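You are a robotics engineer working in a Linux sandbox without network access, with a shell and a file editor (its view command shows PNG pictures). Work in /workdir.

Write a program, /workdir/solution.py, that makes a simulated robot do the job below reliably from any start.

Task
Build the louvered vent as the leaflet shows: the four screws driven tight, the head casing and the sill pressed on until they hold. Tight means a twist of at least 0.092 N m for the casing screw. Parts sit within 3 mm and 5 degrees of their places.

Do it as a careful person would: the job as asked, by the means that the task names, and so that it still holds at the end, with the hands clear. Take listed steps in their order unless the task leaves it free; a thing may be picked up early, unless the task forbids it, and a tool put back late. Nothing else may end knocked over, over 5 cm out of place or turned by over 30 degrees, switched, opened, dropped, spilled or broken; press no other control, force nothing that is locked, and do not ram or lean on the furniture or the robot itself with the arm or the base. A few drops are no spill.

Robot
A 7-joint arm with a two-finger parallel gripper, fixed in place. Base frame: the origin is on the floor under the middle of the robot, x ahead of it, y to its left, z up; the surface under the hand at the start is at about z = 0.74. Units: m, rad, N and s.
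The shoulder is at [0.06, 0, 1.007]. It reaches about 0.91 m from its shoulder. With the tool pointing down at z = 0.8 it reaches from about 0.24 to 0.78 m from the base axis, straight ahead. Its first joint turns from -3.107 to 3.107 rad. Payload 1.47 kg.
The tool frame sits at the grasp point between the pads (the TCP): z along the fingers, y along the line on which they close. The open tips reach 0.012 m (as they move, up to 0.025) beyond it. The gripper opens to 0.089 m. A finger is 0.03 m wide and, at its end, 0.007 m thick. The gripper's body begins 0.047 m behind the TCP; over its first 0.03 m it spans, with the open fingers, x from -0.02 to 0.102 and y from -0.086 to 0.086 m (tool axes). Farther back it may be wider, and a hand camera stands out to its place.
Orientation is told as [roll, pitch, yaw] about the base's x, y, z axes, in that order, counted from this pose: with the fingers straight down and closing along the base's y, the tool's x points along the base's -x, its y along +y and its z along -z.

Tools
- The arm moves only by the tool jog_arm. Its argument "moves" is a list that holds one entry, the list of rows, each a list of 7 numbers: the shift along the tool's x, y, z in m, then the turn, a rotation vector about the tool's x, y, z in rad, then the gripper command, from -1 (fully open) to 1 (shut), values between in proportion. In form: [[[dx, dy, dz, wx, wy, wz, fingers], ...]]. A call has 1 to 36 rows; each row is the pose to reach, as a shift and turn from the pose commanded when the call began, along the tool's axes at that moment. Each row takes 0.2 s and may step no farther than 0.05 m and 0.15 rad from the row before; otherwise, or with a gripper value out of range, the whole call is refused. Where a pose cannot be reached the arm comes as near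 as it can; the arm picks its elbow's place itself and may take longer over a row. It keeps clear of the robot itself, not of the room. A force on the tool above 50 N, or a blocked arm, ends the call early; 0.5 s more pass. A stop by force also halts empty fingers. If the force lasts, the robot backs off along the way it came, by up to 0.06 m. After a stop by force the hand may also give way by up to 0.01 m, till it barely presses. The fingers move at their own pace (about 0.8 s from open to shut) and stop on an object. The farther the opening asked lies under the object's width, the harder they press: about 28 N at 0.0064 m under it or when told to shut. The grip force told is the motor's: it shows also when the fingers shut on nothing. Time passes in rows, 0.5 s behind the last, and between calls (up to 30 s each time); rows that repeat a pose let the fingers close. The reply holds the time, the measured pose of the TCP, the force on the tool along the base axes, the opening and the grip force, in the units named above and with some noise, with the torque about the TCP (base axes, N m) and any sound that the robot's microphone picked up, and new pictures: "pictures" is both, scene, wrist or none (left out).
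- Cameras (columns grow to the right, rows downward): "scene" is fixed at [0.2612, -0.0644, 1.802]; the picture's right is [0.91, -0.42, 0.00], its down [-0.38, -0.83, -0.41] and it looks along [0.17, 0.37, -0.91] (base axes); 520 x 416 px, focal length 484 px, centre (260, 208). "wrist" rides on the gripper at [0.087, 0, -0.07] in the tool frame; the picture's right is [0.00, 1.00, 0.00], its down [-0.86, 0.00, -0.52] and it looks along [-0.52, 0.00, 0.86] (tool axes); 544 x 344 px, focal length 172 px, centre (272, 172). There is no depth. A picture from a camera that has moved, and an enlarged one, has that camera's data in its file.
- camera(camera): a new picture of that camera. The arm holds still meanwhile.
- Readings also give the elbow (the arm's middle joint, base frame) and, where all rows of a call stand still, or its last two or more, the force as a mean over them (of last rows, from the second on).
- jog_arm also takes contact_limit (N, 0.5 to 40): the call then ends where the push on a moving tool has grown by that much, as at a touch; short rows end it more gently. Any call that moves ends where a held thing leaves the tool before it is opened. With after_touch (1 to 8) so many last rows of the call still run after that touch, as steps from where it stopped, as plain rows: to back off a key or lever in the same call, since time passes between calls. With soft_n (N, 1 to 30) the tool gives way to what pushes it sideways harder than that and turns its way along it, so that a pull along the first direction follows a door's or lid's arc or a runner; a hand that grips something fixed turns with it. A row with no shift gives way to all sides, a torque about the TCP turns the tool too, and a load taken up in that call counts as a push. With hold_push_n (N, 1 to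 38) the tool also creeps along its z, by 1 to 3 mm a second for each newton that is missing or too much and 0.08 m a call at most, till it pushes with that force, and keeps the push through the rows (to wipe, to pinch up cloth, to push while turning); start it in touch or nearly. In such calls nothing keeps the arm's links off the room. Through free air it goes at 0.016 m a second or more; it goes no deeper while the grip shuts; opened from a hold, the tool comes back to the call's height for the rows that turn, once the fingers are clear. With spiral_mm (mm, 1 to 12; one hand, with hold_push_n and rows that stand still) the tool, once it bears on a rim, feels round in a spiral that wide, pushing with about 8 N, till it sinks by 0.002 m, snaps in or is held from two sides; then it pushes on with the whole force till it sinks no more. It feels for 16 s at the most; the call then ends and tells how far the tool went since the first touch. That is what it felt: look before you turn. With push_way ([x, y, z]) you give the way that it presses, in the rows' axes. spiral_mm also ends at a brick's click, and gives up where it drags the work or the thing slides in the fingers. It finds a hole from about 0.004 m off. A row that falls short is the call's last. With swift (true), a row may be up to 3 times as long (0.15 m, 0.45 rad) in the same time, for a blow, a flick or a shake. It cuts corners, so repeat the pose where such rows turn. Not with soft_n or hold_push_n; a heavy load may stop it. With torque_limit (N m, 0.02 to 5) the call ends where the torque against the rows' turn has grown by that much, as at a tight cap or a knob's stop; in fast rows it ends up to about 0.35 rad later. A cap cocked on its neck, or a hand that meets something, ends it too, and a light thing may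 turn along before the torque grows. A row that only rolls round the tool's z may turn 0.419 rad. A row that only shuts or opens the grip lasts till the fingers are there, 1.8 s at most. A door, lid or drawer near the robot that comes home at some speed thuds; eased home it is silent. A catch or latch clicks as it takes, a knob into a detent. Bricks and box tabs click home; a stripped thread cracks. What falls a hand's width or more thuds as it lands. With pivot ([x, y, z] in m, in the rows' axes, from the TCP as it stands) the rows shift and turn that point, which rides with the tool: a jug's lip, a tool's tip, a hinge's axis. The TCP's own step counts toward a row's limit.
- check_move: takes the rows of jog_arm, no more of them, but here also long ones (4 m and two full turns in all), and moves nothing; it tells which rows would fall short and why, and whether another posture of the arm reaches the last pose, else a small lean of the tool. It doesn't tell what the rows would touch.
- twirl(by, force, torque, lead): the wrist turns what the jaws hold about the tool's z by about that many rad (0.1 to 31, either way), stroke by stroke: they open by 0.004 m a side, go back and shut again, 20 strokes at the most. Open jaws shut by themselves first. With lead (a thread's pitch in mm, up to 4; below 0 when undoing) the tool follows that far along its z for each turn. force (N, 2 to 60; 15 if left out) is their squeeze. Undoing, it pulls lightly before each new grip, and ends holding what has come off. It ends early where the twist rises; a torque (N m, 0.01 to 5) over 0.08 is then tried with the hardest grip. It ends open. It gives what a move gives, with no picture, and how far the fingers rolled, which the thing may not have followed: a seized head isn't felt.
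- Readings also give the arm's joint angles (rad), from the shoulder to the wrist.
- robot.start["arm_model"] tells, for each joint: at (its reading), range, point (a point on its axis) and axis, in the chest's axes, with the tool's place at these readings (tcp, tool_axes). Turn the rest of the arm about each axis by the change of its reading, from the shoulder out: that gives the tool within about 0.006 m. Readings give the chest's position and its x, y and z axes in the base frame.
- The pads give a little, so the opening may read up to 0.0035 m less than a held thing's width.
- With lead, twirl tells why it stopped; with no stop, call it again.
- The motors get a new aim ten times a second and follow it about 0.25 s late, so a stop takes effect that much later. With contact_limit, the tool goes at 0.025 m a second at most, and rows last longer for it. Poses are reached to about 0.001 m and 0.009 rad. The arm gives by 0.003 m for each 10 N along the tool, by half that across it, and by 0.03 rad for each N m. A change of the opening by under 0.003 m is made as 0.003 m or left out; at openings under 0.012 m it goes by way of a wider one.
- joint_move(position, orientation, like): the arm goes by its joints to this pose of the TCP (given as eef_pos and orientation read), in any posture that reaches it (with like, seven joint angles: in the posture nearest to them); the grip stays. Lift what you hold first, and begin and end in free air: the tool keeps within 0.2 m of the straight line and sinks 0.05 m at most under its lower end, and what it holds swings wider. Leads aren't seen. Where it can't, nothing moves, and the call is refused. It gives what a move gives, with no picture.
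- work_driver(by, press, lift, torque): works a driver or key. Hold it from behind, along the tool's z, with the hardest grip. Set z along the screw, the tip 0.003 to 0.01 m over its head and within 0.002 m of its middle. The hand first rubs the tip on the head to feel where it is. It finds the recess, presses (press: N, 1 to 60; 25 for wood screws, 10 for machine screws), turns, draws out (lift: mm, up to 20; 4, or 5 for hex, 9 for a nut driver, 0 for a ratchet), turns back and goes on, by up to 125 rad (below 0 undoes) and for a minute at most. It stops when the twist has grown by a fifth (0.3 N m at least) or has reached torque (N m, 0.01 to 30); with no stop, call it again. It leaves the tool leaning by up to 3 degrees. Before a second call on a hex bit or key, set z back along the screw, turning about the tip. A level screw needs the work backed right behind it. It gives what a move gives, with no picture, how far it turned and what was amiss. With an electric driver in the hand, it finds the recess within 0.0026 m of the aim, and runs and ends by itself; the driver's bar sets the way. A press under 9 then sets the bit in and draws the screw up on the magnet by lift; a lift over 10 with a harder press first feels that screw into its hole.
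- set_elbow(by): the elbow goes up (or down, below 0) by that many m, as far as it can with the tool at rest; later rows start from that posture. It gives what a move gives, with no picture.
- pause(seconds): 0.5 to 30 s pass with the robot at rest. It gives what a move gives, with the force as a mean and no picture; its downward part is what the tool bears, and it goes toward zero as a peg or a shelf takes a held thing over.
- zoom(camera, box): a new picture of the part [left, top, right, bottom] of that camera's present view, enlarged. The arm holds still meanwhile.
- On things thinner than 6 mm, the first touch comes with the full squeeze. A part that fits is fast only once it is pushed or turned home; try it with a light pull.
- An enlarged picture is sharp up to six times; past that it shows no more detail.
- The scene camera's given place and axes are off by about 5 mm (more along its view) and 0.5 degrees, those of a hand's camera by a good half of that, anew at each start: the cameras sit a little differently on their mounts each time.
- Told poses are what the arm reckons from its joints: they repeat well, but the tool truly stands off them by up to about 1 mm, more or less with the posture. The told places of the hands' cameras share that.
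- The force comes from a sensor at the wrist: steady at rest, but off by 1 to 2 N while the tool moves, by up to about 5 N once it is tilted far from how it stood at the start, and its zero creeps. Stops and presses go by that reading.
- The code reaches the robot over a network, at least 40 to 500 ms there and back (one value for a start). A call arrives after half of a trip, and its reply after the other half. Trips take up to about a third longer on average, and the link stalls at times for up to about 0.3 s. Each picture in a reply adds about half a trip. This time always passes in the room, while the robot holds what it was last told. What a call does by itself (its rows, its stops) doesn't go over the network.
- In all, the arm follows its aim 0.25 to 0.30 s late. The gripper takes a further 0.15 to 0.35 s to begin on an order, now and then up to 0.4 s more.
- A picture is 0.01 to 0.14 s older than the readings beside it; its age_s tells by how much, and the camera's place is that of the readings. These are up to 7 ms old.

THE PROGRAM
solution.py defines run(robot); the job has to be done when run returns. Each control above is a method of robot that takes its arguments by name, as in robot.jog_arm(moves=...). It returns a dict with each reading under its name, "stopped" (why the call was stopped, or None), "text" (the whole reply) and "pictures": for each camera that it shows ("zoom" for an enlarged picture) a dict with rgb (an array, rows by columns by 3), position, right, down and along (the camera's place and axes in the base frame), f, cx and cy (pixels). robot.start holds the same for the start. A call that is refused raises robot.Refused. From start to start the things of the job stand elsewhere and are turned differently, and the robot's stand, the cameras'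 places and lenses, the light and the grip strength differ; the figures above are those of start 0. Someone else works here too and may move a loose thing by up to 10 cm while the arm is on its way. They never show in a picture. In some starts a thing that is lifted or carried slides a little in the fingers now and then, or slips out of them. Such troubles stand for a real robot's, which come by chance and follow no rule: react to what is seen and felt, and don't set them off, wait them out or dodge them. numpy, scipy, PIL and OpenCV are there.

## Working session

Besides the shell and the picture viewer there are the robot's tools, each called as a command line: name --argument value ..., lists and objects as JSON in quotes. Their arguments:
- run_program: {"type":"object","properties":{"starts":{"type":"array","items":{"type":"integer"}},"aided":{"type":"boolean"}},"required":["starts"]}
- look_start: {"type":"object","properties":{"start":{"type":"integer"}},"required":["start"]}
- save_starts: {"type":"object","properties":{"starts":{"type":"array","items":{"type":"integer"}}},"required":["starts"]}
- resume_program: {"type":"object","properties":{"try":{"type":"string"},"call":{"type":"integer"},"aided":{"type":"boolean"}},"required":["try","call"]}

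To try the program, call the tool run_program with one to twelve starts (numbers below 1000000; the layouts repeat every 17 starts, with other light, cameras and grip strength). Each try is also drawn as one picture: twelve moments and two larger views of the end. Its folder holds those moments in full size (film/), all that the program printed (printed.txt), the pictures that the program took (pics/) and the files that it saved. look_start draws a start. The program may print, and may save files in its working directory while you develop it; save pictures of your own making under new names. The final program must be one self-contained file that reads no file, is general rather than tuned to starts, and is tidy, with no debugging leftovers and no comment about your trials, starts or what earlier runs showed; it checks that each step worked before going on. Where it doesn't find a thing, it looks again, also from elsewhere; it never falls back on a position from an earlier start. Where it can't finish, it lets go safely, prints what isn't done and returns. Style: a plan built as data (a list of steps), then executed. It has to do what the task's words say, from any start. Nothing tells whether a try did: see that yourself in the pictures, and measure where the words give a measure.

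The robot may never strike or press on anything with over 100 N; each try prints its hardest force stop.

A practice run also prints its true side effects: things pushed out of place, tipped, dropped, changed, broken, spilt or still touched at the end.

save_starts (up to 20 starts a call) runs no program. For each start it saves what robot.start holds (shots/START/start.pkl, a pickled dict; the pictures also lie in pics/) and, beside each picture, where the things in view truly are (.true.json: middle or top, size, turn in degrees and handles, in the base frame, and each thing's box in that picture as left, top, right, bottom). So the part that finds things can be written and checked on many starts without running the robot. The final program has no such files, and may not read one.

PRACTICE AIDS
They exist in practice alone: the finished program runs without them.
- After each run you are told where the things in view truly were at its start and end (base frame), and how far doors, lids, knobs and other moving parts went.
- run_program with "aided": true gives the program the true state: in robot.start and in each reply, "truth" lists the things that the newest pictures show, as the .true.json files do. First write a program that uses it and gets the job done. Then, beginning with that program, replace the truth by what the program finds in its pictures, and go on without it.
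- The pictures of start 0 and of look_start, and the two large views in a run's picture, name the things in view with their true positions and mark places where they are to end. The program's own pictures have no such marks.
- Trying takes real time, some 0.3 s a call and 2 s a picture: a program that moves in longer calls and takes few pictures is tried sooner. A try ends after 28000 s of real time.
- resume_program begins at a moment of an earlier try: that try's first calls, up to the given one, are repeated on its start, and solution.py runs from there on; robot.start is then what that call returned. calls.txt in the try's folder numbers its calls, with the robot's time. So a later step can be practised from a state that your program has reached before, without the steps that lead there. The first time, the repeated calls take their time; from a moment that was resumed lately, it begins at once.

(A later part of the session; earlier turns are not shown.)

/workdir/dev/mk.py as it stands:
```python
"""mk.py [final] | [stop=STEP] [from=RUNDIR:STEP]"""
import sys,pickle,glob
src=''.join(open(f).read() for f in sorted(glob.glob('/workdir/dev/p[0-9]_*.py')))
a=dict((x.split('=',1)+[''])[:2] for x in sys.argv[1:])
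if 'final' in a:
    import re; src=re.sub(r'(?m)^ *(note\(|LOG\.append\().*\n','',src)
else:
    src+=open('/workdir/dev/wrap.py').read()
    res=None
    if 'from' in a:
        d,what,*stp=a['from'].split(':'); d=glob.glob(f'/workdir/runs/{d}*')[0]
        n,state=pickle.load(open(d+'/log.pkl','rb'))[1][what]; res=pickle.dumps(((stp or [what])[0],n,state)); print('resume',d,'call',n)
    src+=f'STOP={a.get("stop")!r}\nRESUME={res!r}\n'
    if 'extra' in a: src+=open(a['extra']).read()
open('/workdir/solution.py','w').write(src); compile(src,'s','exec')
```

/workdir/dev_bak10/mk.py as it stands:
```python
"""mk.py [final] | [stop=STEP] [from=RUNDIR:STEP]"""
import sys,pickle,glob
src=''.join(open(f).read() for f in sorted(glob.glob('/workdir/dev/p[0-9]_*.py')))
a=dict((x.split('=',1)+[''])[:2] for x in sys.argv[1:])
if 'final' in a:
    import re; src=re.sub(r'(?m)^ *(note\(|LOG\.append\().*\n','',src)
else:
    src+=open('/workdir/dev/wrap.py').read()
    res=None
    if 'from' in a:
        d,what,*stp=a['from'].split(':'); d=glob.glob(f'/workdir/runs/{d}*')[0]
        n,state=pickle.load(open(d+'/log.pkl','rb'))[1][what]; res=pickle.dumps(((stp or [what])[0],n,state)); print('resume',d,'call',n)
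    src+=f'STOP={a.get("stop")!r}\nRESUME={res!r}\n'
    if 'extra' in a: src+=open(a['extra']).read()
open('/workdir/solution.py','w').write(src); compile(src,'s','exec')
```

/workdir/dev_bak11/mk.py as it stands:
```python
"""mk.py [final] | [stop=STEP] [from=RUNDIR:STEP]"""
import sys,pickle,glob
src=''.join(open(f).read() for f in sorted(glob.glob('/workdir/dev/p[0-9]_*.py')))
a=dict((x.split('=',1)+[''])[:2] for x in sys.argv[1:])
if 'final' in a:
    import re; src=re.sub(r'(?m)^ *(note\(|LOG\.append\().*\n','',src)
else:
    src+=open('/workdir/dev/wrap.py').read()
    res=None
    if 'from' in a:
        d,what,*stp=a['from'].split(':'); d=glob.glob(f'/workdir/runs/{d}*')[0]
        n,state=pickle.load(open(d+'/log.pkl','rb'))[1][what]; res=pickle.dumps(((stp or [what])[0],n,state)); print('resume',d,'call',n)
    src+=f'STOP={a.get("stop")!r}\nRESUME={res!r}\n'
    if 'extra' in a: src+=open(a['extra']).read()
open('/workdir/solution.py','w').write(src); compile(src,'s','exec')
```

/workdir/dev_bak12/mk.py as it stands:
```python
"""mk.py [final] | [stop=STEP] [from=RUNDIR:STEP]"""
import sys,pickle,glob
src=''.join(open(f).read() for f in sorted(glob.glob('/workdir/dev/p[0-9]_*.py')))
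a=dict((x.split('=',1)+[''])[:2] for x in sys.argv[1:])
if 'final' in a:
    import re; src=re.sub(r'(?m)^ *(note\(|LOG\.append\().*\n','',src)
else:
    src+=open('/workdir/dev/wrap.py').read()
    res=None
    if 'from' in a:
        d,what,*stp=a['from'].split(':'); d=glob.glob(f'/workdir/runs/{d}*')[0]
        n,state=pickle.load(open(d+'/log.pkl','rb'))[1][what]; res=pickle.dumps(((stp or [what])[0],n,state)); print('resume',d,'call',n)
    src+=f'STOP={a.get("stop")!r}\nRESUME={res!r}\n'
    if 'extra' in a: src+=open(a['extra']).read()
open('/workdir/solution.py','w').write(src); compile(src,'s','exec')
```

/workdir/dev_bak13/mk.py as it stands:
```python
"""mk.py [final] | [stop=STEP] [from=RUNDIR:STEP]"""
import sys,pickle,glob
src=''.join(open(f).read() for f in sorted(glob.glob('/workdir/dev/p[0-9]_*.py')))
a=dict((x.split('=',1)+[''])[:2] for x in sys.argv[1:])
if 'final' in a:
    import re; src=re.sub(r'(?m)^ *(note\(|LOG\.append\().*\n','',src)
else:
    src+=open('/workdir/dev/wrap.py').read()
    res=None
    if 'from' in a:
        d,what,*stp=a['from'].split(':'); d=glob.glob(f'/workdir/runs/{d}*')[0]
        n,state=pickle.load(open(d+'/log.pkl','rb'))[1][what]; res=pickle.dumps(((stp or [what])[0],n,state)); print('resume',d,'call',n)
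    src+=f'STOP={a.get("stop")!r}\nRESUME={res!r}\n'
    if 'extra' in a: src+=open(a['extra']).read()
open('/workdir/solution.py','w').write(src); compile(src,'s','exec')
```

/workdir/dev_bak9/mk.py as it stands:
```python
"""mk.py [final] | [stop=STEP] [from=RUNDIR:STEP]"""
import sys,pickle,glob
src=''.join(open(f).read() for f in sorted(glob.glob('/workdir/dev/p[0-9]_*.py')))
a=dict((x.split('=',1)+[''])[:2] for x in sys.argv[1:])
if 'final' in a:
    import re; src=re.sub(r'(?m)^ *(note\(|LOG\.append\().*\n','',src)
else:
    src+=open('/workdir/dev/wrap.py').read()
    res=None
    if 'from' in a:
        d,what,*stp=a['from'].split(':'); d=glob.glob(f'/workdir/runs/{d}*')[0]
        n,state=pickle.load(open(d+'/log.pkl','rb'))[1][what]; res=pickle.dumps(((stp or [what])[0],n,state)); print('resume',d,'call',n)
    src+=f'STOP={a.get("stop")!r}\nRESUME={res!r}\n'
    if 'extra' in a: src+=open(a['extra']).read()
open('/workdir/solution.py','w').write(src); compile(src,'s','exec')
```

```bash
cd /workdir/dev; python3 mk.py
```

```text
(no output)
```

run_program --starts '[233,234,235,236,237,238,239,240,241,242,243,244]'

```text
start 233: the program ran to its end; ended at 1076 s after 591 calls; force stops 0; side effects: none; picture: runs/132_start233/film.png
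truly, at the start (base frame, m): louver slat middle [0.161, 0.373, 0.774], turned 45.0 degrees; louver slat middle [0.181, 0.393, 0.774], turned 45.0 degrees; louver slat middle [0.201, 0.413, 0.774], turned 45.0 degrees; louver slat middle [0.221, 0.433, 0.774], turned 45.0 degrees; louver slat middle [0.241, 0.452, 0.774], turned 45.0 degrees; louver slat middle [0.26, 0.472, 0.774], turned 45.0 degrees; louver slat middle [0.28, 0.492, 0.774], turned 45.0 degrees; louver slat middle [0.3, 0.512, 0.774], turned 45.0 degrees; louver slat middle [0.32, 0.532, 0.774], turned 45.0 degrees; side casing middle [0.302, 0.157, 0.746], turned -45.0 degrees; side casing middle [0.439, 0.146, 0.746], turned -42.0 degrees; head casing middle [0.587, -0.011, 0.755], turned -49.0 degrees; dark sill middle [0.643, -0.035, 0.753], turned -45.0 degrees; casing screw middle [0.412, 0.024, 0.743], turned -146.0 degrees; electric cross screwdriver middle [0.7, 0.144, 0.899], turned -37.0 degrees; way bar (green end pushed in: it drives in; red: o middle [0.698, 0.141, 0.848], slid to 0.005 (shut -0.005, open 0.005)
truly, at the end (base frame, m): louver slat middle [0.419, 0.366, 0.767], turned 135.0 degrees; louver slat middle [0.578, 0.208, 0.767], turned 135.0 degrees; louver slat middle [0.558, 0.228, 0.767], turned -45.0 degrees; louver slat middle [0.538, 0.247, 0.767], turned -45.0 degrees; louver slat middle [0.518, 0.267, 0.767], turned -45.0 degrees; louver slat middle [0.498, 0.287, 0.767], turned -45.0 degrees; louver slat middle [0.478, 0.307, 0.767], turned -45.0 degrees; louver slat middle [0.459, 0.326, 0.767], turned -45.0 degrees; louver slat middle [0.439, 0.346, 0.767], turned -45.0 degrees; side casing middle [0.446, 0.234, 0.796], turned -45.0 degrees; side casing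 middle [0.551, 0.339, 0.796], turned 135.0 degrees; head casing middle [0.616, 0.17, 0.805], turned -45.0 degrees; dark sill middle [0.388, 0.397, 0.804], turned 135.0 degrees; vent frame middle [0.499, 0.287, 0.769], turned -45.0 degrees; electric cross screwdriver middle [0.701, 0.141, 0.899], turned -37.0 degrees; way bar (green end pushed in: it drives in; red: o middle [0.698, 0.138, 0.848], slid to 0.005 (shut -0.005, open 0.005)
truly, parts that move: way bar (green end pushed in: it drives in; red: o slides from -5 (shut) to 5 (open) mm: 5 at the start, 5 to 5 on the way, 5 at the end; electric cross screwdriver shaft turns from 0 (shut) to 360 (open) degrees: -0.2 at the start, -7469.2 to -0.2 on the way, -7469.2 at the end
[591] The vent is built.

start 234: the program ran to its end; ended at 1177 s after 582 calls; force stops 0; side effects: none; picture: runs/132_start234/film.png
truly, at the start (base frame, m): louver slat middle [0.055, 0.479, 0.774], turned 45.0 degrees; louver slat middle [0.075, 0.499, 0.774], turned 45.0 degrees; louver slat middle [0.095, 0.519, 0.774], turned 45.0 degrees; louver slat middle [0.115, 0.539, 0.774], turned 45.0 degrees; louver slat middle [0.134, 0.559, 0.774], turned 45.0 degrees; louver slat middle [0.154, 0.578, 0.774], turned 45.0 degrees; louver slat middle [0.174, 0.598, 0.774], turned 45.0 degrees; louver slat middle [0.194, 0.618, 0.774], turned 45.0 degrees; louver slat middle [0.214, 0.638, 0.774], turned 45.0 degrees; side casing middle [0.254, 0.204, 0.746], turned -48.0 degrees; side casing middle [0.3, 0.302, 0.746], turned -46.0 degrees; head casing middle [0.48, 0.165, 0.755], turned -45.0 degrees; dark sill middle [0.551, 0.045, 0.753], turned -39.0 degrees; vent frame middle [0.393, 0.392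, 0.769], turned -45.0 degrees
truly, at the end (base frame, m): louver slat middle [0.314, 0.472, 0.767], turned -45.0 degrees; louver slat middle [0.473, 0.314, 0.767], turned -45.0 degrees; louver slat middle [0.453, 0.333, 0.767], turned -45.0 degrees; louver slat middle [0.433, 0.353, 0.767], turned -45.0 degrees; louver slat middle [0.413, 0.373, 0.767], turned -45.0 degrees; louver slat middle [0.393, 0.393, 0.767], turned -45.0 degrees; louver slat middle [0.373, 0.412, 0.767], turned -45.0 degrees; louver slat middle [0.354, 0.433, 0.767], turned -45.0 degrees; louver slat middle [0.333, 0.452, 0.767], turned -45.0 degrees; side casing middle [0.446, 0.445, 0.796], turned 135.0 degrees; side casing middle [0.341, 0.34, 0.796], turned 135.0 degrees; head casing middle [0.51, 0.276, 0.805], turned -45.0 degrees; dark sill middle [0.283, 0.503, 0.804], turned -45.0 degrees; vent frame middle [0.393, 0.392, 0.769], turned -45.0 degrees; electric cross screwdriver middle [0.629, 0.275, 0.899], turned -54.0 degrees; way bar (green end pushed in: it drives in; red: o middle [0.625, 0.274, 0.848], slid to 0.005 (shut -0.005, open 0.005)
truly, parts that move: way bar (green end pushed in: it drives in; red: o slides from -5 (shut) to 5 (open) mm: 5 at the start, 5 to 5 on the way, 5 at the end; electric cross screwdriver shaft turns from 0 (shut) to 360 (open) degrees: -0.6 at the start, -7540 to -0.6 on the way, -7539.9 at the end
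[582] The vent is built.

start 235: the program ran to its end; ended at 1315 s after 695 calls; force stops 0; side effects: none; picture: runs/132_start235/film.png
truly, at the start (base frame, m): louver slat middle [0.232, 0.515, 0.774], turned 45.0 degrees; louver slat middle [0.252, 0.535, 0.774], turned 45.0 degrees; louver slat middle [0.272, 0.554, 0.774], turned 45.0 degrees; louver slat middle [0.291, 0.574, 0.774], turned 45.0 degrees; louver slat middle [0.311, 0.594, 0.774], turned 45.0 degrees; louver slat middle [0.331, 0.614, 0.774], turned 45.0 degrees; louver slat middle [0.351, 0.633, 0.774], turned 45.0 degrees; louver slat middle [0.371, 0.653, 0.774], turned 45.0 degrees; louver slat middle [0.39, 0.673, 0.774], turned 45.0 degrees; side casing middle [0.426, 0.254, 0.746], turned -41.0 degrees; side casing middle [0.458, 0.363, 0.746], turned -41.0 degrees; head casing middle [0.659, 0.18, 0.755], turned 154.0 degrees; dark sill middle [0.765, 0.113, 0.753], turned -43.0 degrees; vent frame middle [0.569, 0.428, 0.769], turned -45.0 degrees
truly, at the end (base frame, m): louver slat middle [0.491, 0.507, 0.767], turned -45.0 degrees; louver slat middle [0.649, 0.349, 0.767], turned -45.0 degrees; louver slat middle [0.629, 0.369, 0.767], turned -45.0 degrees; louver slat middle [0.61, 0.389, 0.767], turned -45.0 degrees; louver slat middle [0.59, 0.409, 0.767], turned -45.0 degrees; louver slat middle [0.57, 0.428, 0.767], turned -45.0 degrees; louver slat middle [0.55, 0.448, 0.767], turned -45.0 degrees; louver slat middle [0.53, 0.468, 0.767], turned -45.0 degrees; louver slat middle [0.511, 0.488, 0.767], turned -45.0 degrees; side casing middle [0.518, 0.375, 0.796], turned -45.0 degrees; side casing middle [0.622, 0.48, 0.796], turned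 135.0 degrees; head casing middle [0.687, 0.311, 0.805], turned -45.0 degrees; dark sill middle [0.46, 0.538, 0.804], turned -45.0 degrees; vent frame middle [0.57, 0.428, 0.769], turned -45.0 degrees; electric cross screwdriver middle [0.869, 0.306, 0.899], turned -81.0 degrees; vent leaflet middle [0.73, 0.651, 0.873], turned -41.0 degrees
truly, parts that move: way bar (green end pushed in: it drives in; red: o slides from -5 (shut) to 5 (open) mm: 5 at the start, 5 to 5 on the way, 5 at the end; electric cross screwdriver shaft turns from 0 (shut) to 360 (open) degrees: 0 at the start, -9747.4 to 0 on the way, -9747.4 at the end
[525] drive screw 3: the screw is not tight
[568] drive screw 3: the bit sticks in the screw
[695] The vent is built.

start 236: the program ran to its end; ended at 1116 s after 608 calls; force stops 0; side effects: none; picture: runs/132_start236/film.png
truly, at the start (base frame, m): louver slat middle [0.328, 0.2, 0.774], turned 0.0 degrees; louver slat middle [0.356, 0.2, 0.774], turned 0.0 degrees; louver slat middle [0.384, 0.2, 0.774], turned 0.0 degrees; louver slat middle [0.412, 0.2, 0.774], turned 0.0 degrees; louver slat middle [0.44, 0.2, 0.774], turned 0.0 degrees; louver slat middle [0.468, 0.2, 0.774], turned 0.0 degrees; louver slat middle [0.496, 0.2, 0.774], turned 0.0 degrees; louver slat middle [0.524, 0.2, 0.774], turned 0.0 degrees; louver slat middle [0.552, 0.2, 0.774], turned 0.0 degrees; side casing middle [0.289, -0.032, 0.746], turned -87.0 degrees; side casing middle [0.379, -0.128, 0.746], turned -95.0 degrees; head casing middle [0.363, -0.357, 0.755], turned -79.0 degrees; dark sill middle [0.38, -0.43, 0.753], turned -90.0 degrees; casing screw middle [0.267, -0.505, 0.743], turned 129.0 degrees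; casing screw middle [0.289, -0.561, 0.743], turned -105.0 degrees; electric cross screwdriver middle [0.585, -0.404, 0.899], turned -54.0 degrees
truly, at the end (base frame, m): louver slat middle [0.505, 0.012, 0.767], turned 90.0 degrees; louver slat middle [0.506, -0.212, 0.767], turned 90.0 degrees; louver slat middle [0.505, -0.184, 0.767], turned 90.0 degrees; louver slat middle [0.506, -0.156, 0.767], turned 90.0 degrees; louver slat middle [0.506, -0.128, 0.767], turned -90.0 degrees; louver slat middle [0.506, -0.1, 0.767], turned -90.0 degrees; louver slat middle [0.505, -0.072, 0.767], turned -90.0 degrees; louver slat middle [0.505, -0.044, 0.767], turned -90.0 degrees; louver slat middle [0.506, -0.016, 0.767], turned -90.0 degrees; side casing middle [0.579, -0.099, 0.796], turned -90.0 degrees; side casing middle [0.431, -0.1, 0.796], turned 90.0 degrees; head casing middle [0.506, -0.265, 0.805], turned -90.0 degrees; dark sill middle [0.505, 0.056, 0.804], turned -90.0 degrees; vent frame middle [0.505, -0.1, 0.769], turned -90.0 degrees; vent leaflet middle [0.75, -0.08, 0.873], turned -83.0 degrees; electric cross screwdriver middle [0.585, -0.406, 0.899], turned -54.0 degrees
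truly, parts that move: way bar (green end pushed in: it drives in; red: o slides from -5 (shut) to 5 (open) mm: 5 at the start, 5 to 5 on the way, 5 at the end; electric cross screwdriver shaft turns from 0 (shut) to 360 (open) degrees: -12.8 at the start, -7467.6 to -12.8 on the way, -7467.6 at the end
[608] The vent is built.

start 237: the program ran to its end; ended at 1099 s after 621 calls; force stops 0; side effects: none; picture: runs/132_start237/film.png
truly, at the start (base frame, m): louver slat middle [0.161, 0.515, 0.774], turned 45.0 degrees; louver slat middle [0.181, 0.535, 0.774], turned 45.0 degrees; louver slat middle [0.201, 0.554, 0.774], turned 45.0 degrees; louver slat middle [0.221, 0.574, 0.774], turned 45.0 degrees; louver slat middle [0.241, 0.594, 0.774], turned 45.0 degrees; louver slat middle [0.26, 0.614, 0.774], turned 45.0 degrees; louver slat middle [0.28, 0.634, 0.774], turned 45.0 degrees; louver slat middle [0.3, 0.653, 0.774], turned 45.0 degrees; louver slat middle [0.32, 0.673, 0.774], turned 45.0 degrees; side casing middle [0.312, 0.304, 0.746], turned -49.0 degrees; side casing middle [0.354, 0.383, 0.746], turned -45.0 degrees; head casing middle [0.582, 0.163, 0.755], turned -44.0 degrees; dark sill middle [0.643, 0.089, 0.753], turned -56.0 degrees; vent frame middle [0.499, 0.428, 0.769], turned -45.0 degrees; electric cross screwdriver middle [0.805, 0.285, 0.899], turned -73.0 degrees
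truly, at the end (base frame, m): louver slat middle [0.42, 0.508, 0.767], turned -45.0 degrees; louver slat middle [0.578, 0.349, 0.767], turned -45.0 degrees; louver slat middle [0.559, 0.369, 0.767], turned -45.0 degrees; louver slat middle [0.538, 0.389, 0.767], turned -45.0 degrees; louver slat middle [0.518, 0.408, 0.767], turned -45.0 degrees; louver slat middle [0.499, 0.429, 0.767], turned -45.0 degrees; louver slat middle [0.479, 0.449, 0.767], turned -45.0 degrees; louver slat middle [0.46, 0.468, 0.767], turned -45.0 degrees; louver slat middle [0.44, 0.488, 0.767], turned -45.0 degrees; side casing middle [0.447, 0.376, 0.796], turned 135.0 degrees; side casing middle [0.551, 0.481, 0.796], turned -45.0 degrees; head casing middle [0.616, 0.311, 0.805], turned -45.0 degrees; dark sill middle [0.389, 0.539, 0.804], turned -45.0 degrees; vent frame middle [0.499, 0.428, 0.769], turned -45.0 degrees; vent leaflet middle [0.677, 0.589, 0.873], turned -57.0 degrees; electric cross screwdriver middle [0.804, 0.284, 0.899], turned -84.0 degrees
truly, parts that move: way bar (green end pushed in: it drives in; red: o slides from -5 (shut) to 5 (open) mm: 5 at the start, 5 to 5 on the way, 5 at the end; electric cross screwdriver shaft turns from 0 (shut) to 360 (open) degrees: -0.2 at the start, -5689.2 to -0.2 on the way, -5689.2 at the end
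[406] stand screw 3: the fingers missed the screw
[621] The vent is built.

start 238: the program ran to its end; ended at 1208 s after 623 calls; force stops 0; side effects: none; picture: runs/132_start238/film.png
truly, at the start (base frame, m): louver slat middle [0.126, 0.55, 0.774], turned 45.0 degrees; louver slat middle [0.146, 0.57, 0.774], turned 45.0 degrees; louver slat middle [0.166, 0.59, 0.774], turned 45.0 degrees; louver slat middle [0.185, 0.609, 0.774], turned 45.0 degrees; louver slat middle [0.205, 0.629, 0.774], turned 45.0 degrees; louver slat middle [0.225, 0.649, 0.774], turned 45.0 degrees; louver slat middle [0.245, 0.669, 0.774], turned 45.0 degrees; louver slat middle [0.265, 0.689, 0.774], turned 45.0 degrees; louver slat middle [0.284, 0.708, 0.774], turned 45.0 degrees; side casing middle [0.297, 0.303, 0.746], turned -45.0 degrees; side casing middle [0.331, 0.399, 0.746], turned 135.0 degrees; head casing middle [0.563, 0.205, 0.755], turned -46.0 degrees; dark sill middle [0.608, 0.11, 0.753], turned 138.0 degrees
truly, at the end (base frame, m): louver slat middle [0.384, 0.543, 0.767], turned -45.0 degrees; louver slat middle [0.543, 0.385, 0.767], turned -45.0 degrees; louver slat middle [0.523, 0.404, 0.767], turned -45.0 degrees; louver slat middle [0.503, 0.424, 0.767], turned -45.0 degrees; louver slat middle [0.483, 0.444, 0.767], turned -45.0 degrees; louver slat middle [0.463, 0.463, 0.767], turned -45.0 degrees; louver slat middle [0.444, 0.484, 0.767], turned -45.0 degrees; louver slat middle [0.424, 0.503, 0.767], turned -45.0 degrees; louver slat middle [0.404, 0.523, 0.767], turned -45.0 degrees; side casing middle [0.411, 0.411, 0.796], turned -45.0 degrees; side casing middle [0.516, 0.516, 0.796], turned -45.0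 degrees; head casing middle [0.58, 0.347, 0.805], turned -45.0 degrees; dark sill middle [0.353, 0.574, 0.804], turned 135.0 degrees; vent frame middle [0.464, 0.464, 0.769], turned -45.0 degrees; electric cross screwdriver middle [0.751, 0.336, 0.899], turned -26.0 degrees; vent leaflet middle [0.569, 0.7, 0.873], turned -46.0 degrees
truly, parts that move: way bar (green end pushed in: it drives in; red: o slides from -5 (shut) to 5 (open) mm: 5 at the start, 5 to 5 on the way, 5 at the end; electric cross screwdriver shaft turns from 0 (shut) to 360 (open) degrees: -1860.6 at the start, -7521.6 to -1860.6 on the way, -7521.6 at the end
[623] The vent is built.

start 239: the program ran to its end; ended at 1142 s after 615 calls; force stops 0; side effects: none; picture: runs/132_start239/film.png
truly, at the start (base frame, m): louver slat middle [0.055, 0.55, 0.774], turned 45.0 degrees; louver slat middle [0.075, 0.57, 0.774], turned 45.0 degrees; louver slat middle [0.095, 0.59, 0.774], turned 45.0 degrees; louver slat middle [0.115, 0.61, 0.774], turned 45.0 degrees; louver slat middle [0.134, 0.629, 0.774], turned 45.0 degrees; louver slat middle [0.154, 0.649, 0.774], turned 45.0 degrees; louver slat middle [0.174, 0.669, 0.774], turned 45.0 degrees; louver slat middle [0.194, 0.689, 0.774], turned 45.0 degrees; louver slat middle [0.214, 0.708, 0.774], turned 45.0 degrees; side casing middle [0.229, 0.303, 0.746], turned -43.0 degrees; side casing middle [0.344, 0.324, 0.746], turned 136.0 degrees; head casing middle [0.478, 0.186, 0.755], turned -44.0 degrees; dark sill middle [0.77, 0.156, 0.753], turned -14.0 degrees; casing screw middle [0.53, 0.166, 0.743], turned -175.0 degrees; casing screw middle [0.351, 0.155, 0.743], turned -99.0 degrees;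 casing screw middle [0.598, -0.016, 0.743], turned -64.0 degrees
truly, at the end (base frame, m): louver slat middle [0.314, 0.543, 0.767], turned -45.0 degrees; louver slat middle [0.472, 0.385, 0.767], turned -45.0 degrees; louver slat middle [0.452, 0.405, 0.767], turned -45.0 degrees; louver slat middle [0.432, 0.424, 0.767], turned -45.0 degrees; louver slat middle [0.412, 0.444, 0.767], turned -45.0 degrees; louver slat middle [0.393, 0.464, 0.767], turned -45.0 degrees; louver slat middle [0.373, 0.484, 0.767], turned -45.0 degrees; louver slat middle [0.353, 0.504, 0.767], turned -45.0 degrees; louver slat middle [0.333, 0.523, 0.767], turned -45.0 degrees; side casing middle [0.34, 0.411, 0.796], turned 135.0 degrees; side casing middle [0.445, 0.516, 0.796], turned 135.0 degrees; head casing middle [0.509, 0.347, 0.805], turned -45.0 degrees; dark sill middle [0.282, 0.574, 0.804], turned -45.0 degrees; vent frame middle [0.393, 0.464, 0.769], turned -45.0 degrees; electric cross screwdriver middle [0.613, 0.305, 0.899], turned -24.0 degrees; way bar (green end pushed in: it drives in; red: o middle [0.611, 0.302, 0.848], slid to 0.005 (shut -0.005, open 0.005)
truly, parts that move: way bar (green end pushed in: it drives in; red: o slides from -5 (shut) to 5 (open) mm: 5 at the start, 5 to 5 on the way, 5 at the end; electric cross screwdriver shaft turns from 0 (shut) to 360 (open) degrees: -0.2 at the start, -7530.9 to -0.2 on the way, -7530.9 at the end
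[615] The vent is built.

start 240: the program ran to its end; ended at 1201 s after 639 calls; force stops 0; side effects: none; picture: runs/132_start240/film.png
truly, at the start (base frame, m): louver slat middle [0.197, 0.479, 0.774], turned 45.0 degrees; louver slat middle [0.216, 0.499, 0.774], turned 45.0 degrees; louver slat middle [0.236, 0.519, 0.774], turned 45.0 degrees; louver slat middle [0.256, 0.539, 0.774], turned 45.0 degrees; louver slat middle [0.276, 0.559, 0.774], turned 45.0 degrees; louver slat middle [0.296, 0.578, 0.774], turned 45.0 degrees; louver slat middle [0.315, 0.598, 0.774], turned 45.0 degrees; louver slat middle [0.335, 0.618, 0.774], turned 45.0 degrees; louver slat middle [0.355, 0.638, 0.774], turned 45.0 degrees; side casing middle [0.376, 0.235, 0.746], turned -45.0 degrees; side casing middle [0.365, 0.328, 0.746], turned -50.0 degrees; head casing middle [0.704, 0.172, 0.755], turned -45.0 degrees; dark sill middle [0.744, 0.078, 0.753], turned -50.0 degrees
truly, at the end (base frame, m): louver slat middle [0.455, 0.472, 0.767], turned -45.0 degrees; louver slat middle [0.613, 0.314, 0.767], turned -45.0 degrees; louver slat middle [0.594, 0.334, 0.767], turned -45.0 degrees; louver slat middle [0.573, 0.353, 0.767], turned -45.0 degrees; louver slat middle [0.554, 0.374, 0.767], turned -45.0 degrees; louver slat middle [0.534, 0.393, 0.767], turned -45.0 degrees; louver slat middle [0.515, 0.413, 0.767], turned -45.0 degrees; louver slat middle [0.494, 0.433, 0.767], turned -45.0 degrees; louver slat middle [0.475, 0.453, 0.767], turned -45.0 degrees; side casing middle [0.587, 0.445, 0.796], turned 135.0 degrees; side casing middle [0.482, 0.341, 0.796], turned 135.0 degrees; head casing middle [0.651, 0.276, 0.805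], turned -45.0 degrees; dark sill middle [0.424, 0.503, 0.804], turned -45.0 degrees; vent frame middle [0.534, 0.393, 0.769], turned -45.0 degrees; vent leaflet middle [0.633, 0.612, 0.873], turned -43.0 degrees; electric cross screwdriver middle [0.855, 0.284, 0.899], turned -19.0 degrees
truly, parts that move: way bar (green end pushed in: it drives in; red: o slides from -5 (shut) to 5 (open) mm: 5 at the start, 5 to 5 on the way, 5 at the end; electric cross screwdriver shaft turns from 0 (shut) to 360 (open) degrees: -0 at the start, -5619.7 to -0 on the way, -5619.7 at the end
[639] The vent is built.

start 241: the program ran to its end; ended at 1114 s after 591 calls; force stops 0; side effects: none; picture: runs/132_start241/film.png
truly, at the start (base frame, m): louver slat middle [0.197, 0.409, 0.774], turned 45.0 degrees; louver slat middle [0.216, 0.428, 0.774], turned 45.0 degrees; louver slat middle [0.236, 0.448, 0.774], turned 45.0 degrees; louver slat middle [0.256, 0.468, 0.774], turned 45.0 degrees; louver slat middle [0.276, 0.488, 0.774], turned 45.0 degrees; louver slat middle [0.296, 0.508, 0.774], turned 45.0 degrees; louver slat middle [0.315, 0.527, 0.774], turned 45.0 degrees; louver slat middle [0.335, 0.547, 0.774], turned 45.0 degrees; louver slat middle [0.355, 0.567, 0.774], turned 45.0 degrees; side casing middle [0.298, 0.242, 0.746], turned -41.0 degrees; side casing middle [0.408, 0.248, 0.746], turned -44.0 degrees; head casing middle [0.598, 0.069, 0.755], turned -34.0 degrees; dark sill middle [0.7, 0.01, 0.753], turned -43.0 degrees; vent frame middle [0.534, 0.322, 0.769], turned -45.0 degrees; vent leaflet middle [0.654, 0.519, 0.873], turned -50.0 degrees; electric cross screwdriver middle [0.795, 0.176, 0.899],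 turned -50.0 degrees
truly, at the end (base frame, m): louver slat middle [0.455, 0.401, 0.767], turned -45.0 degrees; louver slat middle [0.613, 0.243, 0.767], turned -45.0 degrees; louver slat middle [0.593, 0.263, 0.767], turned -45.0 degrees; louver slat middle [0.574, 0.283, 0.767], turned -45.0 degrees; louver slat middle [0.554, 0.302, 0.767], turned -45.0 degrees; louver slat middle [0.534, 0.322, 0.767], turned -45.0 degrees; louver slat middle [0.515, 0.342, 0.767], turned -45.0 degrees; louver slat middle [0.495, 0.362, 0.767], turned -45.0 degrees; louver slat middle [0.475, 0.382, 0.767], turned -45.0 degrees; side casing middle [0.482, 0.27, 0.796], turned -45.0 degrees; side casing middle [0.587, 0.375, 0.796], turned 135.0 degrees; head casing middle [0.651, 0.205, 0.805], turned -45.0 degrees; dark sill middle [0.424, 0.432, 0.804], turned -45.0 degrees; vent frame middle [0.534, 0.322, 0.769], turned -45.0 degrees; electric cross screwdriver middle [0.796, 0.174, 0.899], turned -49.0 degrees; vent leaflet middle [0.654, 0.519, 0.873], turned -50.0 degrees
truly, parts that move: way bar (green end pushed in: it drives in; red: o slides from -5 (shut) to 5 (open) mm: 5 at the start, 5 to 5 on the way, 5 at the end; electric cross screwdriver shaft turns from 0 (shut) to 360 (open) degrees: 0.1 at the start, -7587.8 to 0.1 on the way, -7587.8 at the end
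[591] The vent is built.

start 242: the program ran to its end; ended at 1093 s after 599 calls; force stops 0; side effects: none; picture: runs/132_start242/film.png
truly, at the start (base frame, m): louver slat middle [0.126, 0.409, 0.774], turned 45.0 degrees; louver slat middle [0.146, 0.428, 0.774], turned 45.0 degrees; louver slat middle [0.166, 0.448, 0.774], turned 45.0 degrees; louver slat middle [0.185, 0.468, 0.774], turned 45.0 degrees; louver slat middle [0.205, 0.488, 0.774], turned 45.0 degrees; louver slat middle [0.225, 0.508, 0.774], turned 45.0 degrees; louver slat middle [0.245, 0.527, 0.774], turned 45.0 degrees; louver slat middle [0.265, 0.547, 0.774], turned 45.0 degrees; louver slat middle [0.284, 0.567, 0.774], turned 45.0 degrees; side casing middle [0.31, 0.173, 0.746], turned -39.0 degrees; side casing middle [0.379, 0.218, 0.746], turned -45.0 degrees; head casing middle [0.54, 0.049, 0.755], turned 116.0 degrees; dark sill middle [0.633, -0.005, 0.753], turned -37.0 degrees
truly, at the end (base frame, m): louver slat middle [0.384, 0.401, 0.767], turned -45.0 degrees; louver slat middle [0.542, 0.243, 0.767], turned -45.0 degrees; louver slat middle [0.523, 0.263, 0.767], turned -45.0 degrees; louver slat middle [0.503, 0.283, 0.767], turned -45.0 degrees; louver slat middle [0.483, 0.303, 0.767], turned -45.0 degrees; louver slat middle [0.464, 0.323, 0.767], turned -45.0 degrees; louver slat middle [0.444, 0.342, 0.767], turned -45.0 degrees; louver slat middle [0.424, 0.362, 0.767], turned -45.0 degrees; louver slat middle [0.404, 0.382, 0.767], turned -45.0 degrees; side casing middle [0.412, 0.27, 0.796], turned -45.0 degrees; side casing middle [0.516, 0.375, 0.796], turned 135.0 degrees; head casing middle [0.58, 0.205, 0.805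], turned -45.0 degrees; dark sill middle [0.353, 0.432, 0.804], turned -45.0 degrees; vent frame middle [0.464, 0.322, 0.769], turned -45.0 degrees; electric cross screwdriver middle [0.676, 0.177, 0.899], turned -43.0 degrees; way bar (green end pushed in: it drives in; red: o middle [0.673, 0.174, 0.848], slid to 0.005 (shut -0.005, open 0.005)
truly, parts that move: way bar (green end pushed in: it drives in; red: o slides from -5 (shut) to 5 (open) mm: 5 at the start, 5 to 5 on the way, 5 at the end; electric cross screwdriver shaft turns from 0 (shut) to 360 (open) degrees: 0.5 at the start, -7522.9 to 0.5 on the way, -7522.8 at the end
[599] The vent is built.

start 243: the program ran to its end; ended at 987 s after 595 calls; force stops 0; side effects: none; picture: runs/132_start243/film.png
truly, at the start (base frame, m): louver slat middle [0.161, 0.444, 0.774], turned 45.0 degrees; louver slat middle [0.181, 0.464, 0.774], turned 45.0 degrees; louver slat middle [0.201, 0.484, 0.774], turned 45.0 degrees; louver slat middle [0.221, 0.503, 0.774], turned 45.0 degrees; louver slat middle [0.241, 0.523, 0.774], turned 45.0 degrees; louver slat middle [0.26, 0.543, 0.774], turned 45.0 degrees; louver slat middle [0.28, 0.563, 0.774], turned 45.0 degrees; louver slat middle [0.3, 0.583, 0.774], turned 45.0 degrees; louver slat middle [0.32, 0.602, 0.774], turned 45.0 degrees; side casing middle [0.328, 0.215, 0.746], turned -47.0 degrees; side casing middle [0.345, 0.295, 0.746], turned -48.0 degrees; head casing middle [0.591, 0.105, 0.755], turned -45.0 degrees; dark sill middle [0.695, 0.054, 0.753], turned -45.0 degrees; casing screw middle [0.683, -0.151, 0.743], turned 60.0 degrees; casing screw middle [0.697, -0.082, 0.743], turned 103.0 degrees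; casing screw middle [0.616, 0.051, 0.743], turned 103.0 degrees
truly, at the end (base frame, m): louver slat middle [0.419, 0.437, 0.767], turned -45.0 degrees; louver slat middle [0.578, 0.278, 0.767], turned -45.0 degrees; louver slat middle [0.558, 0.298, 0.767], turned -45.0 degrees; louver slat middle [0.538, 0.318, 0.767], turned -45.0 degrees; louver slat middle [0.519, 0.338, 0.767], turned -45.0 degrees; louver slat middle [0.498, 0.357, 0.767], turned -45.0 degrees; louver slat middle [0.479, 0.377, 0.767], turned -45.0 degrees; louver slat middle [0.459, 0.398, 0.767], turned -45.0 degrees; louver slat middle [0.44, 0.418, 0.767], turned -45.0 degrees; side casing middle [0.447, 0.306, 0.796], turned 135.0 degrees; side casing middle [0.551, 0.41, 0.796], turned 135.0 degrees; head casing middle [0.616, 0.241, 0.805], turned -45.0 degrees; dark sill middle [0.389, 0.468, 0.804], turned -45.0 degrees; vent frame middle [0.499, 0.357, 0.769], turned -45.0 degrees; vent leaflet middle [0.619, 0.549, 0.873], turned -41.0 degrees; electric cross screwdriver middle [0.784, 0.244, 0.899], turned -47.0 degrees
[595] The vent is built.

start 244: the program ran to its end; ended at 1224 s after 600 calls; force stops 0; side effects: none; picture: runs/132_start244/film.png
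truly, at the start (base frame, m): louver slat middle [0.091, 0.515, 0.774], turned 45.0 degrees; louver slat middle [0.11, 0.535, 0.774], turned 45.0 degrees; louver slat middle [0.13, 0.554, 0.774], turned 45.0 degrees; louver slat middle [0.15, 0.574, 0.774], turned 45.0 degrees; louver slat middle [0.17, 0.594, 0.774], turned 45.0 degrees; louver slat middle [0.19, 0.614, 0.774], turned 45.0 degrees; louver slat middle [0.209, 0.634, 0.774], turned 45.0 degrees; louver slat middle [0.229, 0.653, 0.774], turned 45.0 degrees; louver slat middle [0.249, 0.673, 0.774], turned 45.0 degrees; side casing middle [0.197, 0.334, 0.746], turned -47.0 degrees; side casing middle [0.365, 0.277, 0.746], turned -50.0 degrees; head casing middle [0.54, 0.151, 0.755], turned -43.0 degrees; dark sill middle [0.56, 0.09, 0.753], turned -46.0 degrees; casing screw middle [0.732, 0.144, 0.743], turned -61.0 degrees; casing screw middle [0.736, 0.049, 0.743], turned -173.0 degrees; casing screw middle [0.624, -0.048, 0.743], turned -136.0 degrees
truly, at the end (base frame, m): louver slat middle [0.349, 0.508, 0.767], turned -45.0 degrees; louver slat middle [0.508, 0.35, 0.767], turned -45.0 degrees; louver slat middle [0.487, 0.368, 0.767], turned -45.0 degrees; louver slat middle [0.468, 0.389, 0.767], turned -45.0 degrees; louver slat middle [0.448, 0.408, 0.767], turned -45.0 degrees; louver slat middle [0.428, 0.428, 0.767], turned -45.0 degrees; louver slat middle [0.408, 0.448, 0.767], turned -45.0 degrees; louver slat middle [0.388, 0.468, 0.767], turned -45.0 degrees; louver slat middle [0.369, 0.487, 0.767], turned -45.0 degrees; side casing middle [0.376, 0.376, 0.796], turned -45.0 degrees; side casing middle [0.481, 0.48, 0.796], turned 135.0 degrees; head casing middle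 [0.545, 0.311, 0.805], turned -45.0 degrees; dark sill middle [0.318, 0.538, 0.804], turned -45.0 degrees; vent frame middle [0.428, 0.428, 0.769], turned -45.0 degrees; electric cross screwdriver middle [0.706, 0.297, 0.899], turned -23.0 degrees; vent leaflet middle [0.575, 0.615, 0.873], turned -35.0 degrees
[600] The vent is built.
```

```bash
cd /workdir/runs; awk '/== drive screw 1/{f=1} /== sill/{f=0} f' 132_start235/log.txt | cut -c1-330 | head -170; for d in 132_*; do echo -n "$(grep -c SIGHT $d/log.txt) "; done
```

```text
[455] == drive screw 1 t 902.5
[457]    search not orange [('0.49', 299, 125)]
[458]    fit driver share 0.99 at [299.  126.    7.2] d [ 0.5 -0.9  0.2] [-0.2 -0.2 -3.4]
[458]    search not blue [('0.46', 373, 91)]
[462]    fit driver share 0.69 at [302.  130.8   5. ] d [-0.7 -5.6 -2.3] [-2.6  0.4  0.5]
[463]    feel short -0.2 tcp [295.4 118.6 175.2] q [ 0.2  1.1  0.3  0.9 -0.8  0.3 -2.5]
[464]    shut driver True 43.6 tool z [ 39.  66. -64.]
[468]     jog_arm {'contact_limit': 3} stop: stopped in row 9: touch [] F [-0.9, 0.9, -3.9] M [-0.08, -0.24, -0.04] gap 0.042 z 0.9724
[468]    feel short 5.8 tcp [-67.3  69.3 232.8] q [ 0.9  0.8  0.2  1.1 -1.1  1.2 -1.5]
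[471]    BIT 0.85022396 [-0.8 -1.2  0. ] [  8.4   0.5 169.8]
[473]     jog_arm {'contact_limit': 3} stop: stopped in row 7: touch [] F [-1.1, 0.9, -3.6] M [-0.06, -0.12, -0.04] gap 0.042 z 0.9845
[473]    feel short 8.1 tcp [-112.9   69.4  244.9] q [ 1.   0.8  0.2  1.  -1.   1.3 -1.5]
[473] drive [0. 0. 0.] 0.012068708925309023
[474]     jog_arm {'hold_push_n': 8} stop:  [] F [-2.2, -0.2, 3.5] M [-0.26, 0.01, -0.02] gap 0.042 z 0.9817
[475]     jog_arm {'hold_push_n': 10} stop:  [] F [-2.4, -0.1, 4.7] M [-0.29, 0.04, -0.05] gap 0.042 z 0.9768
[476]     jog_arm {'hold_push_n': 10} stop:  ['heard: click'] F [-2.4, -1.4, 6.3] M [-0.37, 0.04, 0.58] gap 0.042 z 0.9732
[476]    FREE 10.899999999999999 65.99999999999999
[477]    FREE 6.0 49.0
[478]    FREE 3.0999999999999996 51.0
[479]    FOLLOW fell short q [ 100.   84.   17.  102. -104.  127. -146.] want [ 108.   82.    0.  104.  -92.  121. -150.] off (np.float64(0.00909200902436709), np.float64(0.00885648106438618)) t: 956.2 | eef_pos: [0.5397, 0.5573, 0.9732] | orientation: [-0.016, -0.871, -0.244] | force: [-1.1, -0.3, -2.9] | moment: [-0.11, -0.21,
[479]    FREE 1.6999999999999997 49.0
[480]    FREE -0.40000000000000036 4.0
[481]    FREE -0.5 9.0
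[482]    FREE -0.7000000000000002 8.0
[483]    FREE -0.10000000000000053 7.000000000000001
[484]    FREE 0.0 8.0
[485]    FREE 0.1999999999999993 5.0
[486]    FREE -0.7000000000000002 2.0000000000000004
[488] == drive screw 2 t 967.7
[491]     jog_arm {'contact_limit': 3} stop: stopped in row 9: touch [] F [-0.3, 0.8, -2.9] M [-0.07, -0.2, -0.03] gap 0.042 z 0.9724
[491]    feel short 3.9 tcp [ 53.3  69.4 232.8] q [ 0.7  0.7  0.1  1.3 -1.1  1.  -1.5]
[494]    BIT 0.8180587 [ 1.4  0.4 -0. ] [  8.4   0.5 169.8]
[496]     jog_arm {'contact_limit': 3} stop: stopped in row 7: touch [] F [-0.4, 1.0, -3.5] M [-0.02, -0.14, -0.04] gap 0.042 z 0.9855
[496]    feel short 9.2 tcp [ 97.5  68.9 245.9] q [ 0.7  0.7  0.1  1.3 -1.1  0.9 -1.6]
[496] drive [0. 0. 0.] 0.013163313298205042
[497]     jog_arm {'hold_push_n': 8} stop:  [] F [-2.4, -0.1, 3.4] M [-0.18, -0.01, 0.0] gap 0.042 z 0.982
[498]     jog_arm {'hold_push_n': 10} stop:  [] F [-2.5, -0.4, 4.4] M [-0.15, 0.1, 0.03] gap 0.042 z 0.9772
[499]     jog_arm {'hold_push_n': 10} stop:  ['heard: click'] F [-3.2, -1.3, 6.6] M [-0.3, 0.06, 0.76] gap 0.042 z 0.9731
[499]    FREE 11.5 76.0
[500]    FREE 6.0 45.0
[501]    FREE 3.7 41.0
[502]    FOLLOW fell short q [  66.   69.   10.  130. -107.   90. -156.] want [  73.   68.    0.  130. -100.   87. -161.] off (np.float64(0.009318753862707153), np.float64(0.00817040958448489)) t: 992.5 | eef_pos: [0.6883, 0.4076, 0.9732] | orientation: [-0.006, -0.879, -0.246] | force: [0.2, 0.8, -3.9] | moment: [0.02, -0.33, 0
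[502]    FREE 1.0000000000000004 40.0
[503]    FREE -2.0999999999999996 3.0
[505] == drive screw 3 t 996.7
[508]     jog_arm {'contact_limit': 3} stop: stopped in row 9: touch [] F [-0.1, -0.9, -2.1] M [0.1, 0.09, 0.07] gap 0.042 z 0.9765
[508]    feel short 8.0 tcp [-68.4 -74.7 236.8] q [ 1.   0.6  0.1  1.4 -0.9  1.6 -1. ]
[511]    BIT 0.8357613 [-2.4  0.8 -0. ] [  8.4   0.5 173.8]
[513]     jog_arm {'contact_limit': 3} stop: stopped in row 4: touch [] F [-0.2, -0.5, -2.8] M [0.1, 0.0, 0.08] gap 0.042 z 0.9949
[513]    feel short 14.3 tcp [-112.9  -74.9  255.2] q [ 1.1  0.6  0.2  1.2 -0.9  1.7 -1. ]
[513] drive [0. 0. 0.] 0.018276540737745383
[514]     jog_arm {'hold_push_n': 8} stop:  [] F [1.9, 1.8, 2.3] M [0.62, -0.23, 0.11] gap 0.042 z 0.9875
[515]     jog_arm {'hold_push_n': 10} stop:  [] F [2.8, -1.4, 9.3] M [-0.01, -0.38, 0.06] gap 0.042 z 0.9804
[516]     jog_arm {'hold_push_n': 10} stop:  [] F [-1.9, -4.8, 8.5] M [-0.56, 0.21, 0.08] gap 0.042 z 0.9805
[517]     jog_arm {'hold_push_n': 10} stop:  [] F [-3.4, -1.5, 5.1] M [0.0, 0.63, 0.06] gap 0.042 z 0.9805
[518]     jog_arm {'hold_push_n': 10} stop:  [] F [2.6, 0.6, 6.6] M [0.3, -0.54, 0.11] gap 0.042 z 0.9804
[518]    FREE 10.2 -0.9999999999999996
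[519]    FREE 2.7 -0.9999999999999996
[520]    FREE 1.2000000000000002 -6.0
[521]    FREE 1.3000000000000003 4.000000000000001
[522]    FREE 1.6 -0.9999999999999996
[525] PRINT drive screw 3: the screw is not tight
[529]     jog_arm {'contact_limit': 3} stop: stopped in row 9: touch [] F [0.1, -0.5, -2.0] M [0.14, 0.06, 0.06] gap 0.042 z 0.9804
[529]    feel short 7.8 tcp [-63.1 -74.4 240.7] q [ 1.   0.6  0.1  1.4 -0.9  1.6 -1. ]
[532]    BIT 0.7857709 [ 2.4 -1.4  0. ] [  8.4   0.5 177.7]
[534]     jog_arm {'contact_limit': 3} stop: stopped in row 8: touch [] F [0.2, -0.3, -2.3] M [0.17, 0.12, 0.03] gap 0.042 z 0.991
[534]    feel short 6.7 tcp [-113.3  -75.1  251.3] q [ 1.1  0.7  0.2  1.2 -0.9  1.7 -1. ]
[534] drive [0. 0. 0.] 0.010706073331836355
[535]     jog_arm {'hold_push_n': 8} stop:  [] F [-0.6, -1.3, 5.0] M [-0.07, 0.21, 0.03] gap 0.042 z 0.9891
[536]     jog_arm {'hold_push_n': 10} stop:  [] F [-0.7, -1.4, 5.0] M [-0.04, 0.28, 0.02] gap 0.042 z 0.9859
[537]     jog_arm {'hold_push_n': 10} stop:  [] F [-0.8, -1.6, 4.9] M [-0.05, 0.26, 0.05] gap 0.042 z 0.9823
[538]     jog_arm {'hold_push_n': 10} stop:  ['heard: click'] F [-0.9, -1.9, 7.2] M [-0.11, 0.27, 0.5] gap 0.042 z 0.9814
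[538]    FREE 10.1 39.0
[539]    FREE 3.1999999999999997 32.0
[540]    FREE 1.2 35.0
[541]    FREE 0.10000000000000009 10.0
[542]    FREE -0.30000000000000027 0.9999999999999996
[543]     jog_arm {'contact_limit': 3} stop: stopped in row 3: touch [] F [-1.0, -0.9, -2.3] M [0.04, 0.2, 0.06] gap 0.042 z 0.9826
[543]    FREE 0.6000000000000001 -5.0
[544]    FREE 2.3 -3.0
[545]    FREE 2.5 -2.0000000000000004
[546]    FREE 2.0999999999999996 -3.9999999999999996
[547]    FREE 3.0 6.000000000000001
[548]    FREE -1.6999999999999997 6.999999999999999
[549]    FREE -4.0 2.0000000000000004
[550]    FREE 0.3999999999999999 -3.9999999999999996
[551]    FREE 1.7999999999999998 0.9999999999999996
[552]     jog_arm {'contact_limit': np.float64(5.5)} stop: stopped in row 4: touch [] F [0.4, -0.6, -2.4] M [0.08, 0.13, 0.01] gap 0.042 z 0.9828
[552]    FREE 0.5 -10.0
[553]    FREE 0.2999999999999998 -8.0
[554]    FREE 1.2 -11.0
[555]    FREE 0.19999999999999973 -8.0
[556]    FREE 0.2999999999999998 -7.000000000000001
[557]    FREE 0.2999999999999998 -5.0
[558]    FREE 0.19999999999999973 -5.0
[559]    FREE 0.6000000000000001 -5.0
[560]    FREE 0.7999999999999998 -11.0
[561]    FREE 1.5999999999999999 -10.0
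[562]    FREE 0.8999999999999999 -6.0
[563]    FREE 1.9 -8.0
[564]    FREE 2.9 -9.0
[565]    FREE 0.5 -8.0
[566]    FREE 0.6000000000000001 -6.0
[567]    FREE 0.5 -8.0
[568] PRINT drive screw 3: the bit sticks in the screw
[569]    FREE 0.19999999999999973 -11.0
[570]    FREE -0.20000000000000018 -8.0
[571]    FREE 0.19999999999999973 -9.0
[572]    FREE 0.19999999999999973 -6.0
[573]    FREE 0.19999999999999973 -8.0
[574]    FREE 0.10000000000000009 -9.0
[575]    FREE 0.5 -8.0
[576]    FREE 0.6999999999999997 -11.0
[577]    FREE 0.3999999999999999 -11.0
[578]    FREE 0.0 -11.0
[579]    FREE 0.10000000000000009 -14.000000000000002
[580]    FREE 0.19999999999999973 -12.0
[581]    FREE 0.5 -8.0
[582]    FREE 0.5 -8.0
[583]    FREE 0.6000000000000001 -11.0
[584]    FREE 0.3999999999999999 -13.0
[585]    FREE 0.10000000000000009 -9.0
[586]    FREE 0.6000000000000001 -9.0
[587]    FREE 0.6000000000000001 -15.0
[588]    FREE 0.3999999999999999 -10.0
[589]    FREE 0.2999999999999998 -14.000000000000002
[590]    FREE 0.7999999999999998 -15.0
[591]    FREE 0.6999999999999997 -14.000000000000002
[592]    FREE 0.6000000000000001 -10.0
[593]    FREE 0.6000000000000001 -13.0
[594]    FREE 0.2999999999999998 -14.000000000000002
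[595]    FREE 0.7999999999999998 -15.0
[596]    FOLLOW fell short q [ 118.  113.   -6.   38.  -70.  214. -112.] want None off (np.float64(0.008780297517894005), np.float64(0.023103555718523166)) t: 1121.4 | eef_pos: [0.4364, 0.4548, 1.0004] | orientation: [-0.005, -0.871, -1.11] | force: [1.2, -2.0, -2.1] | moment: [0.34, 0.17, 0.01] | finger_gap: 0.042 | finger_forc
[596]    FREE 0.7999999999999998 -10.0
[598]    FOLLOW fell short q [ 129.  116.  -70.   36.  -18.  210. -126.] want None off (np.float64(0.014783098457359955), np.float64(0.002795100743570659)) t: 1124.8 | eef_pos: [0.4361, 0.4525, 1.0128] | orientation: [-0.002, -0.873, -1.112] | force: [1.7, -1.8, -2.3] | moment: [0.28, 0.21, -0.06] | finger_gap: 0.042 | finger_fo
[598] == drive screw 4 t 1124.8
[601]     jog_arm {'contact_limit': 3} stop: stopped in row 9: touch [] F [1.0, -1.4, -1.9] M [0.29, 0.14, 0.01] gap 0.042 z 0.984
[601]    feel short 7.7 tcp [ 52.  -72.8 244.2] q [ 1.3  0.8 -0.7  1.2 -0.4  1.5 -1.3]
[604]    BIT 0.74505794 [-3.6  0.9  0. ] [  8.4   0.5 181.2]
[606]     jog_arm {'contact_limit': 3} stop: stopped in row 7: touch [] F [0.3, -1.0, -1.6] M [0.31, 0.18, 0.03] gap 0.042 z 0.9962
[606]    feel short 8.0 tcp [ 96.6 -72.2 256.4] q [ 1.3  0.7 -0.7  1.3 -0.4  1.4 -1.3]
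[606] drive [0. 0. 0.] 0.012006672951087245
[607]     jog_arm {'hold_push_n': 8} stop:  [] F [-0.6, -1.2, 3.7] M [0.23, 0.35, 0.03] gap 0.042 z 0.9947
[608]     jog_arm {'hold_push_n': 10} stop:  [] F [-0.4, -1.2, 5.9] M [0.17, 0.39, -0.01] gap 0.042 z 0.9917
[609]     jog_arm {'hold_push_n': 10} stop:  [] F [-0.5, -1.5, 5.3] M [0.24, 0.41, 0.01] gap 0.042 z 0.9881
[610]     jog_arm {'hold_push_n': 10} stop:  [] F [0.0, -2.0, 6.1] M [0.07, 0.44, 0.68] gap 0.042 z 0.985
[611]     jog_arm {'hold_push_n': 10} stop:  ['heard: click'] F [-0.5, -2.1, 7.7] M [-0.02, 0.44, 0.32] gap 0.042 z 0.985
[611]    FREE 9.9 33.0
[612]    FREE 2.9000000000000004 36.0
[613]    FREE 0.40000000000000013 34.0
[614]    FREE -1.0 6.999999999999999
[615]    FREE -1.4 5.0
[616]    FREE -1.0 5.0
[617]    FREE -0.09999999999999964 4.0
[619] == put the driver back t 1162.2
[622]     jog_arm {'contact_limit': 3} stop: stopped in row 3: touch [] F [-1.4, 0.9, -4.5] M [-0.06, -0.38, -0.11] gap 0.042 z 0.927
[622]    feel short 2.1 tcp [294.3 119.9 187.5] q [ 0.4  1.1 -0.1  0.9 -0.3  0.3 -2.6]
9 9 8 9 9 10 9 11 9 9 9 9 
```

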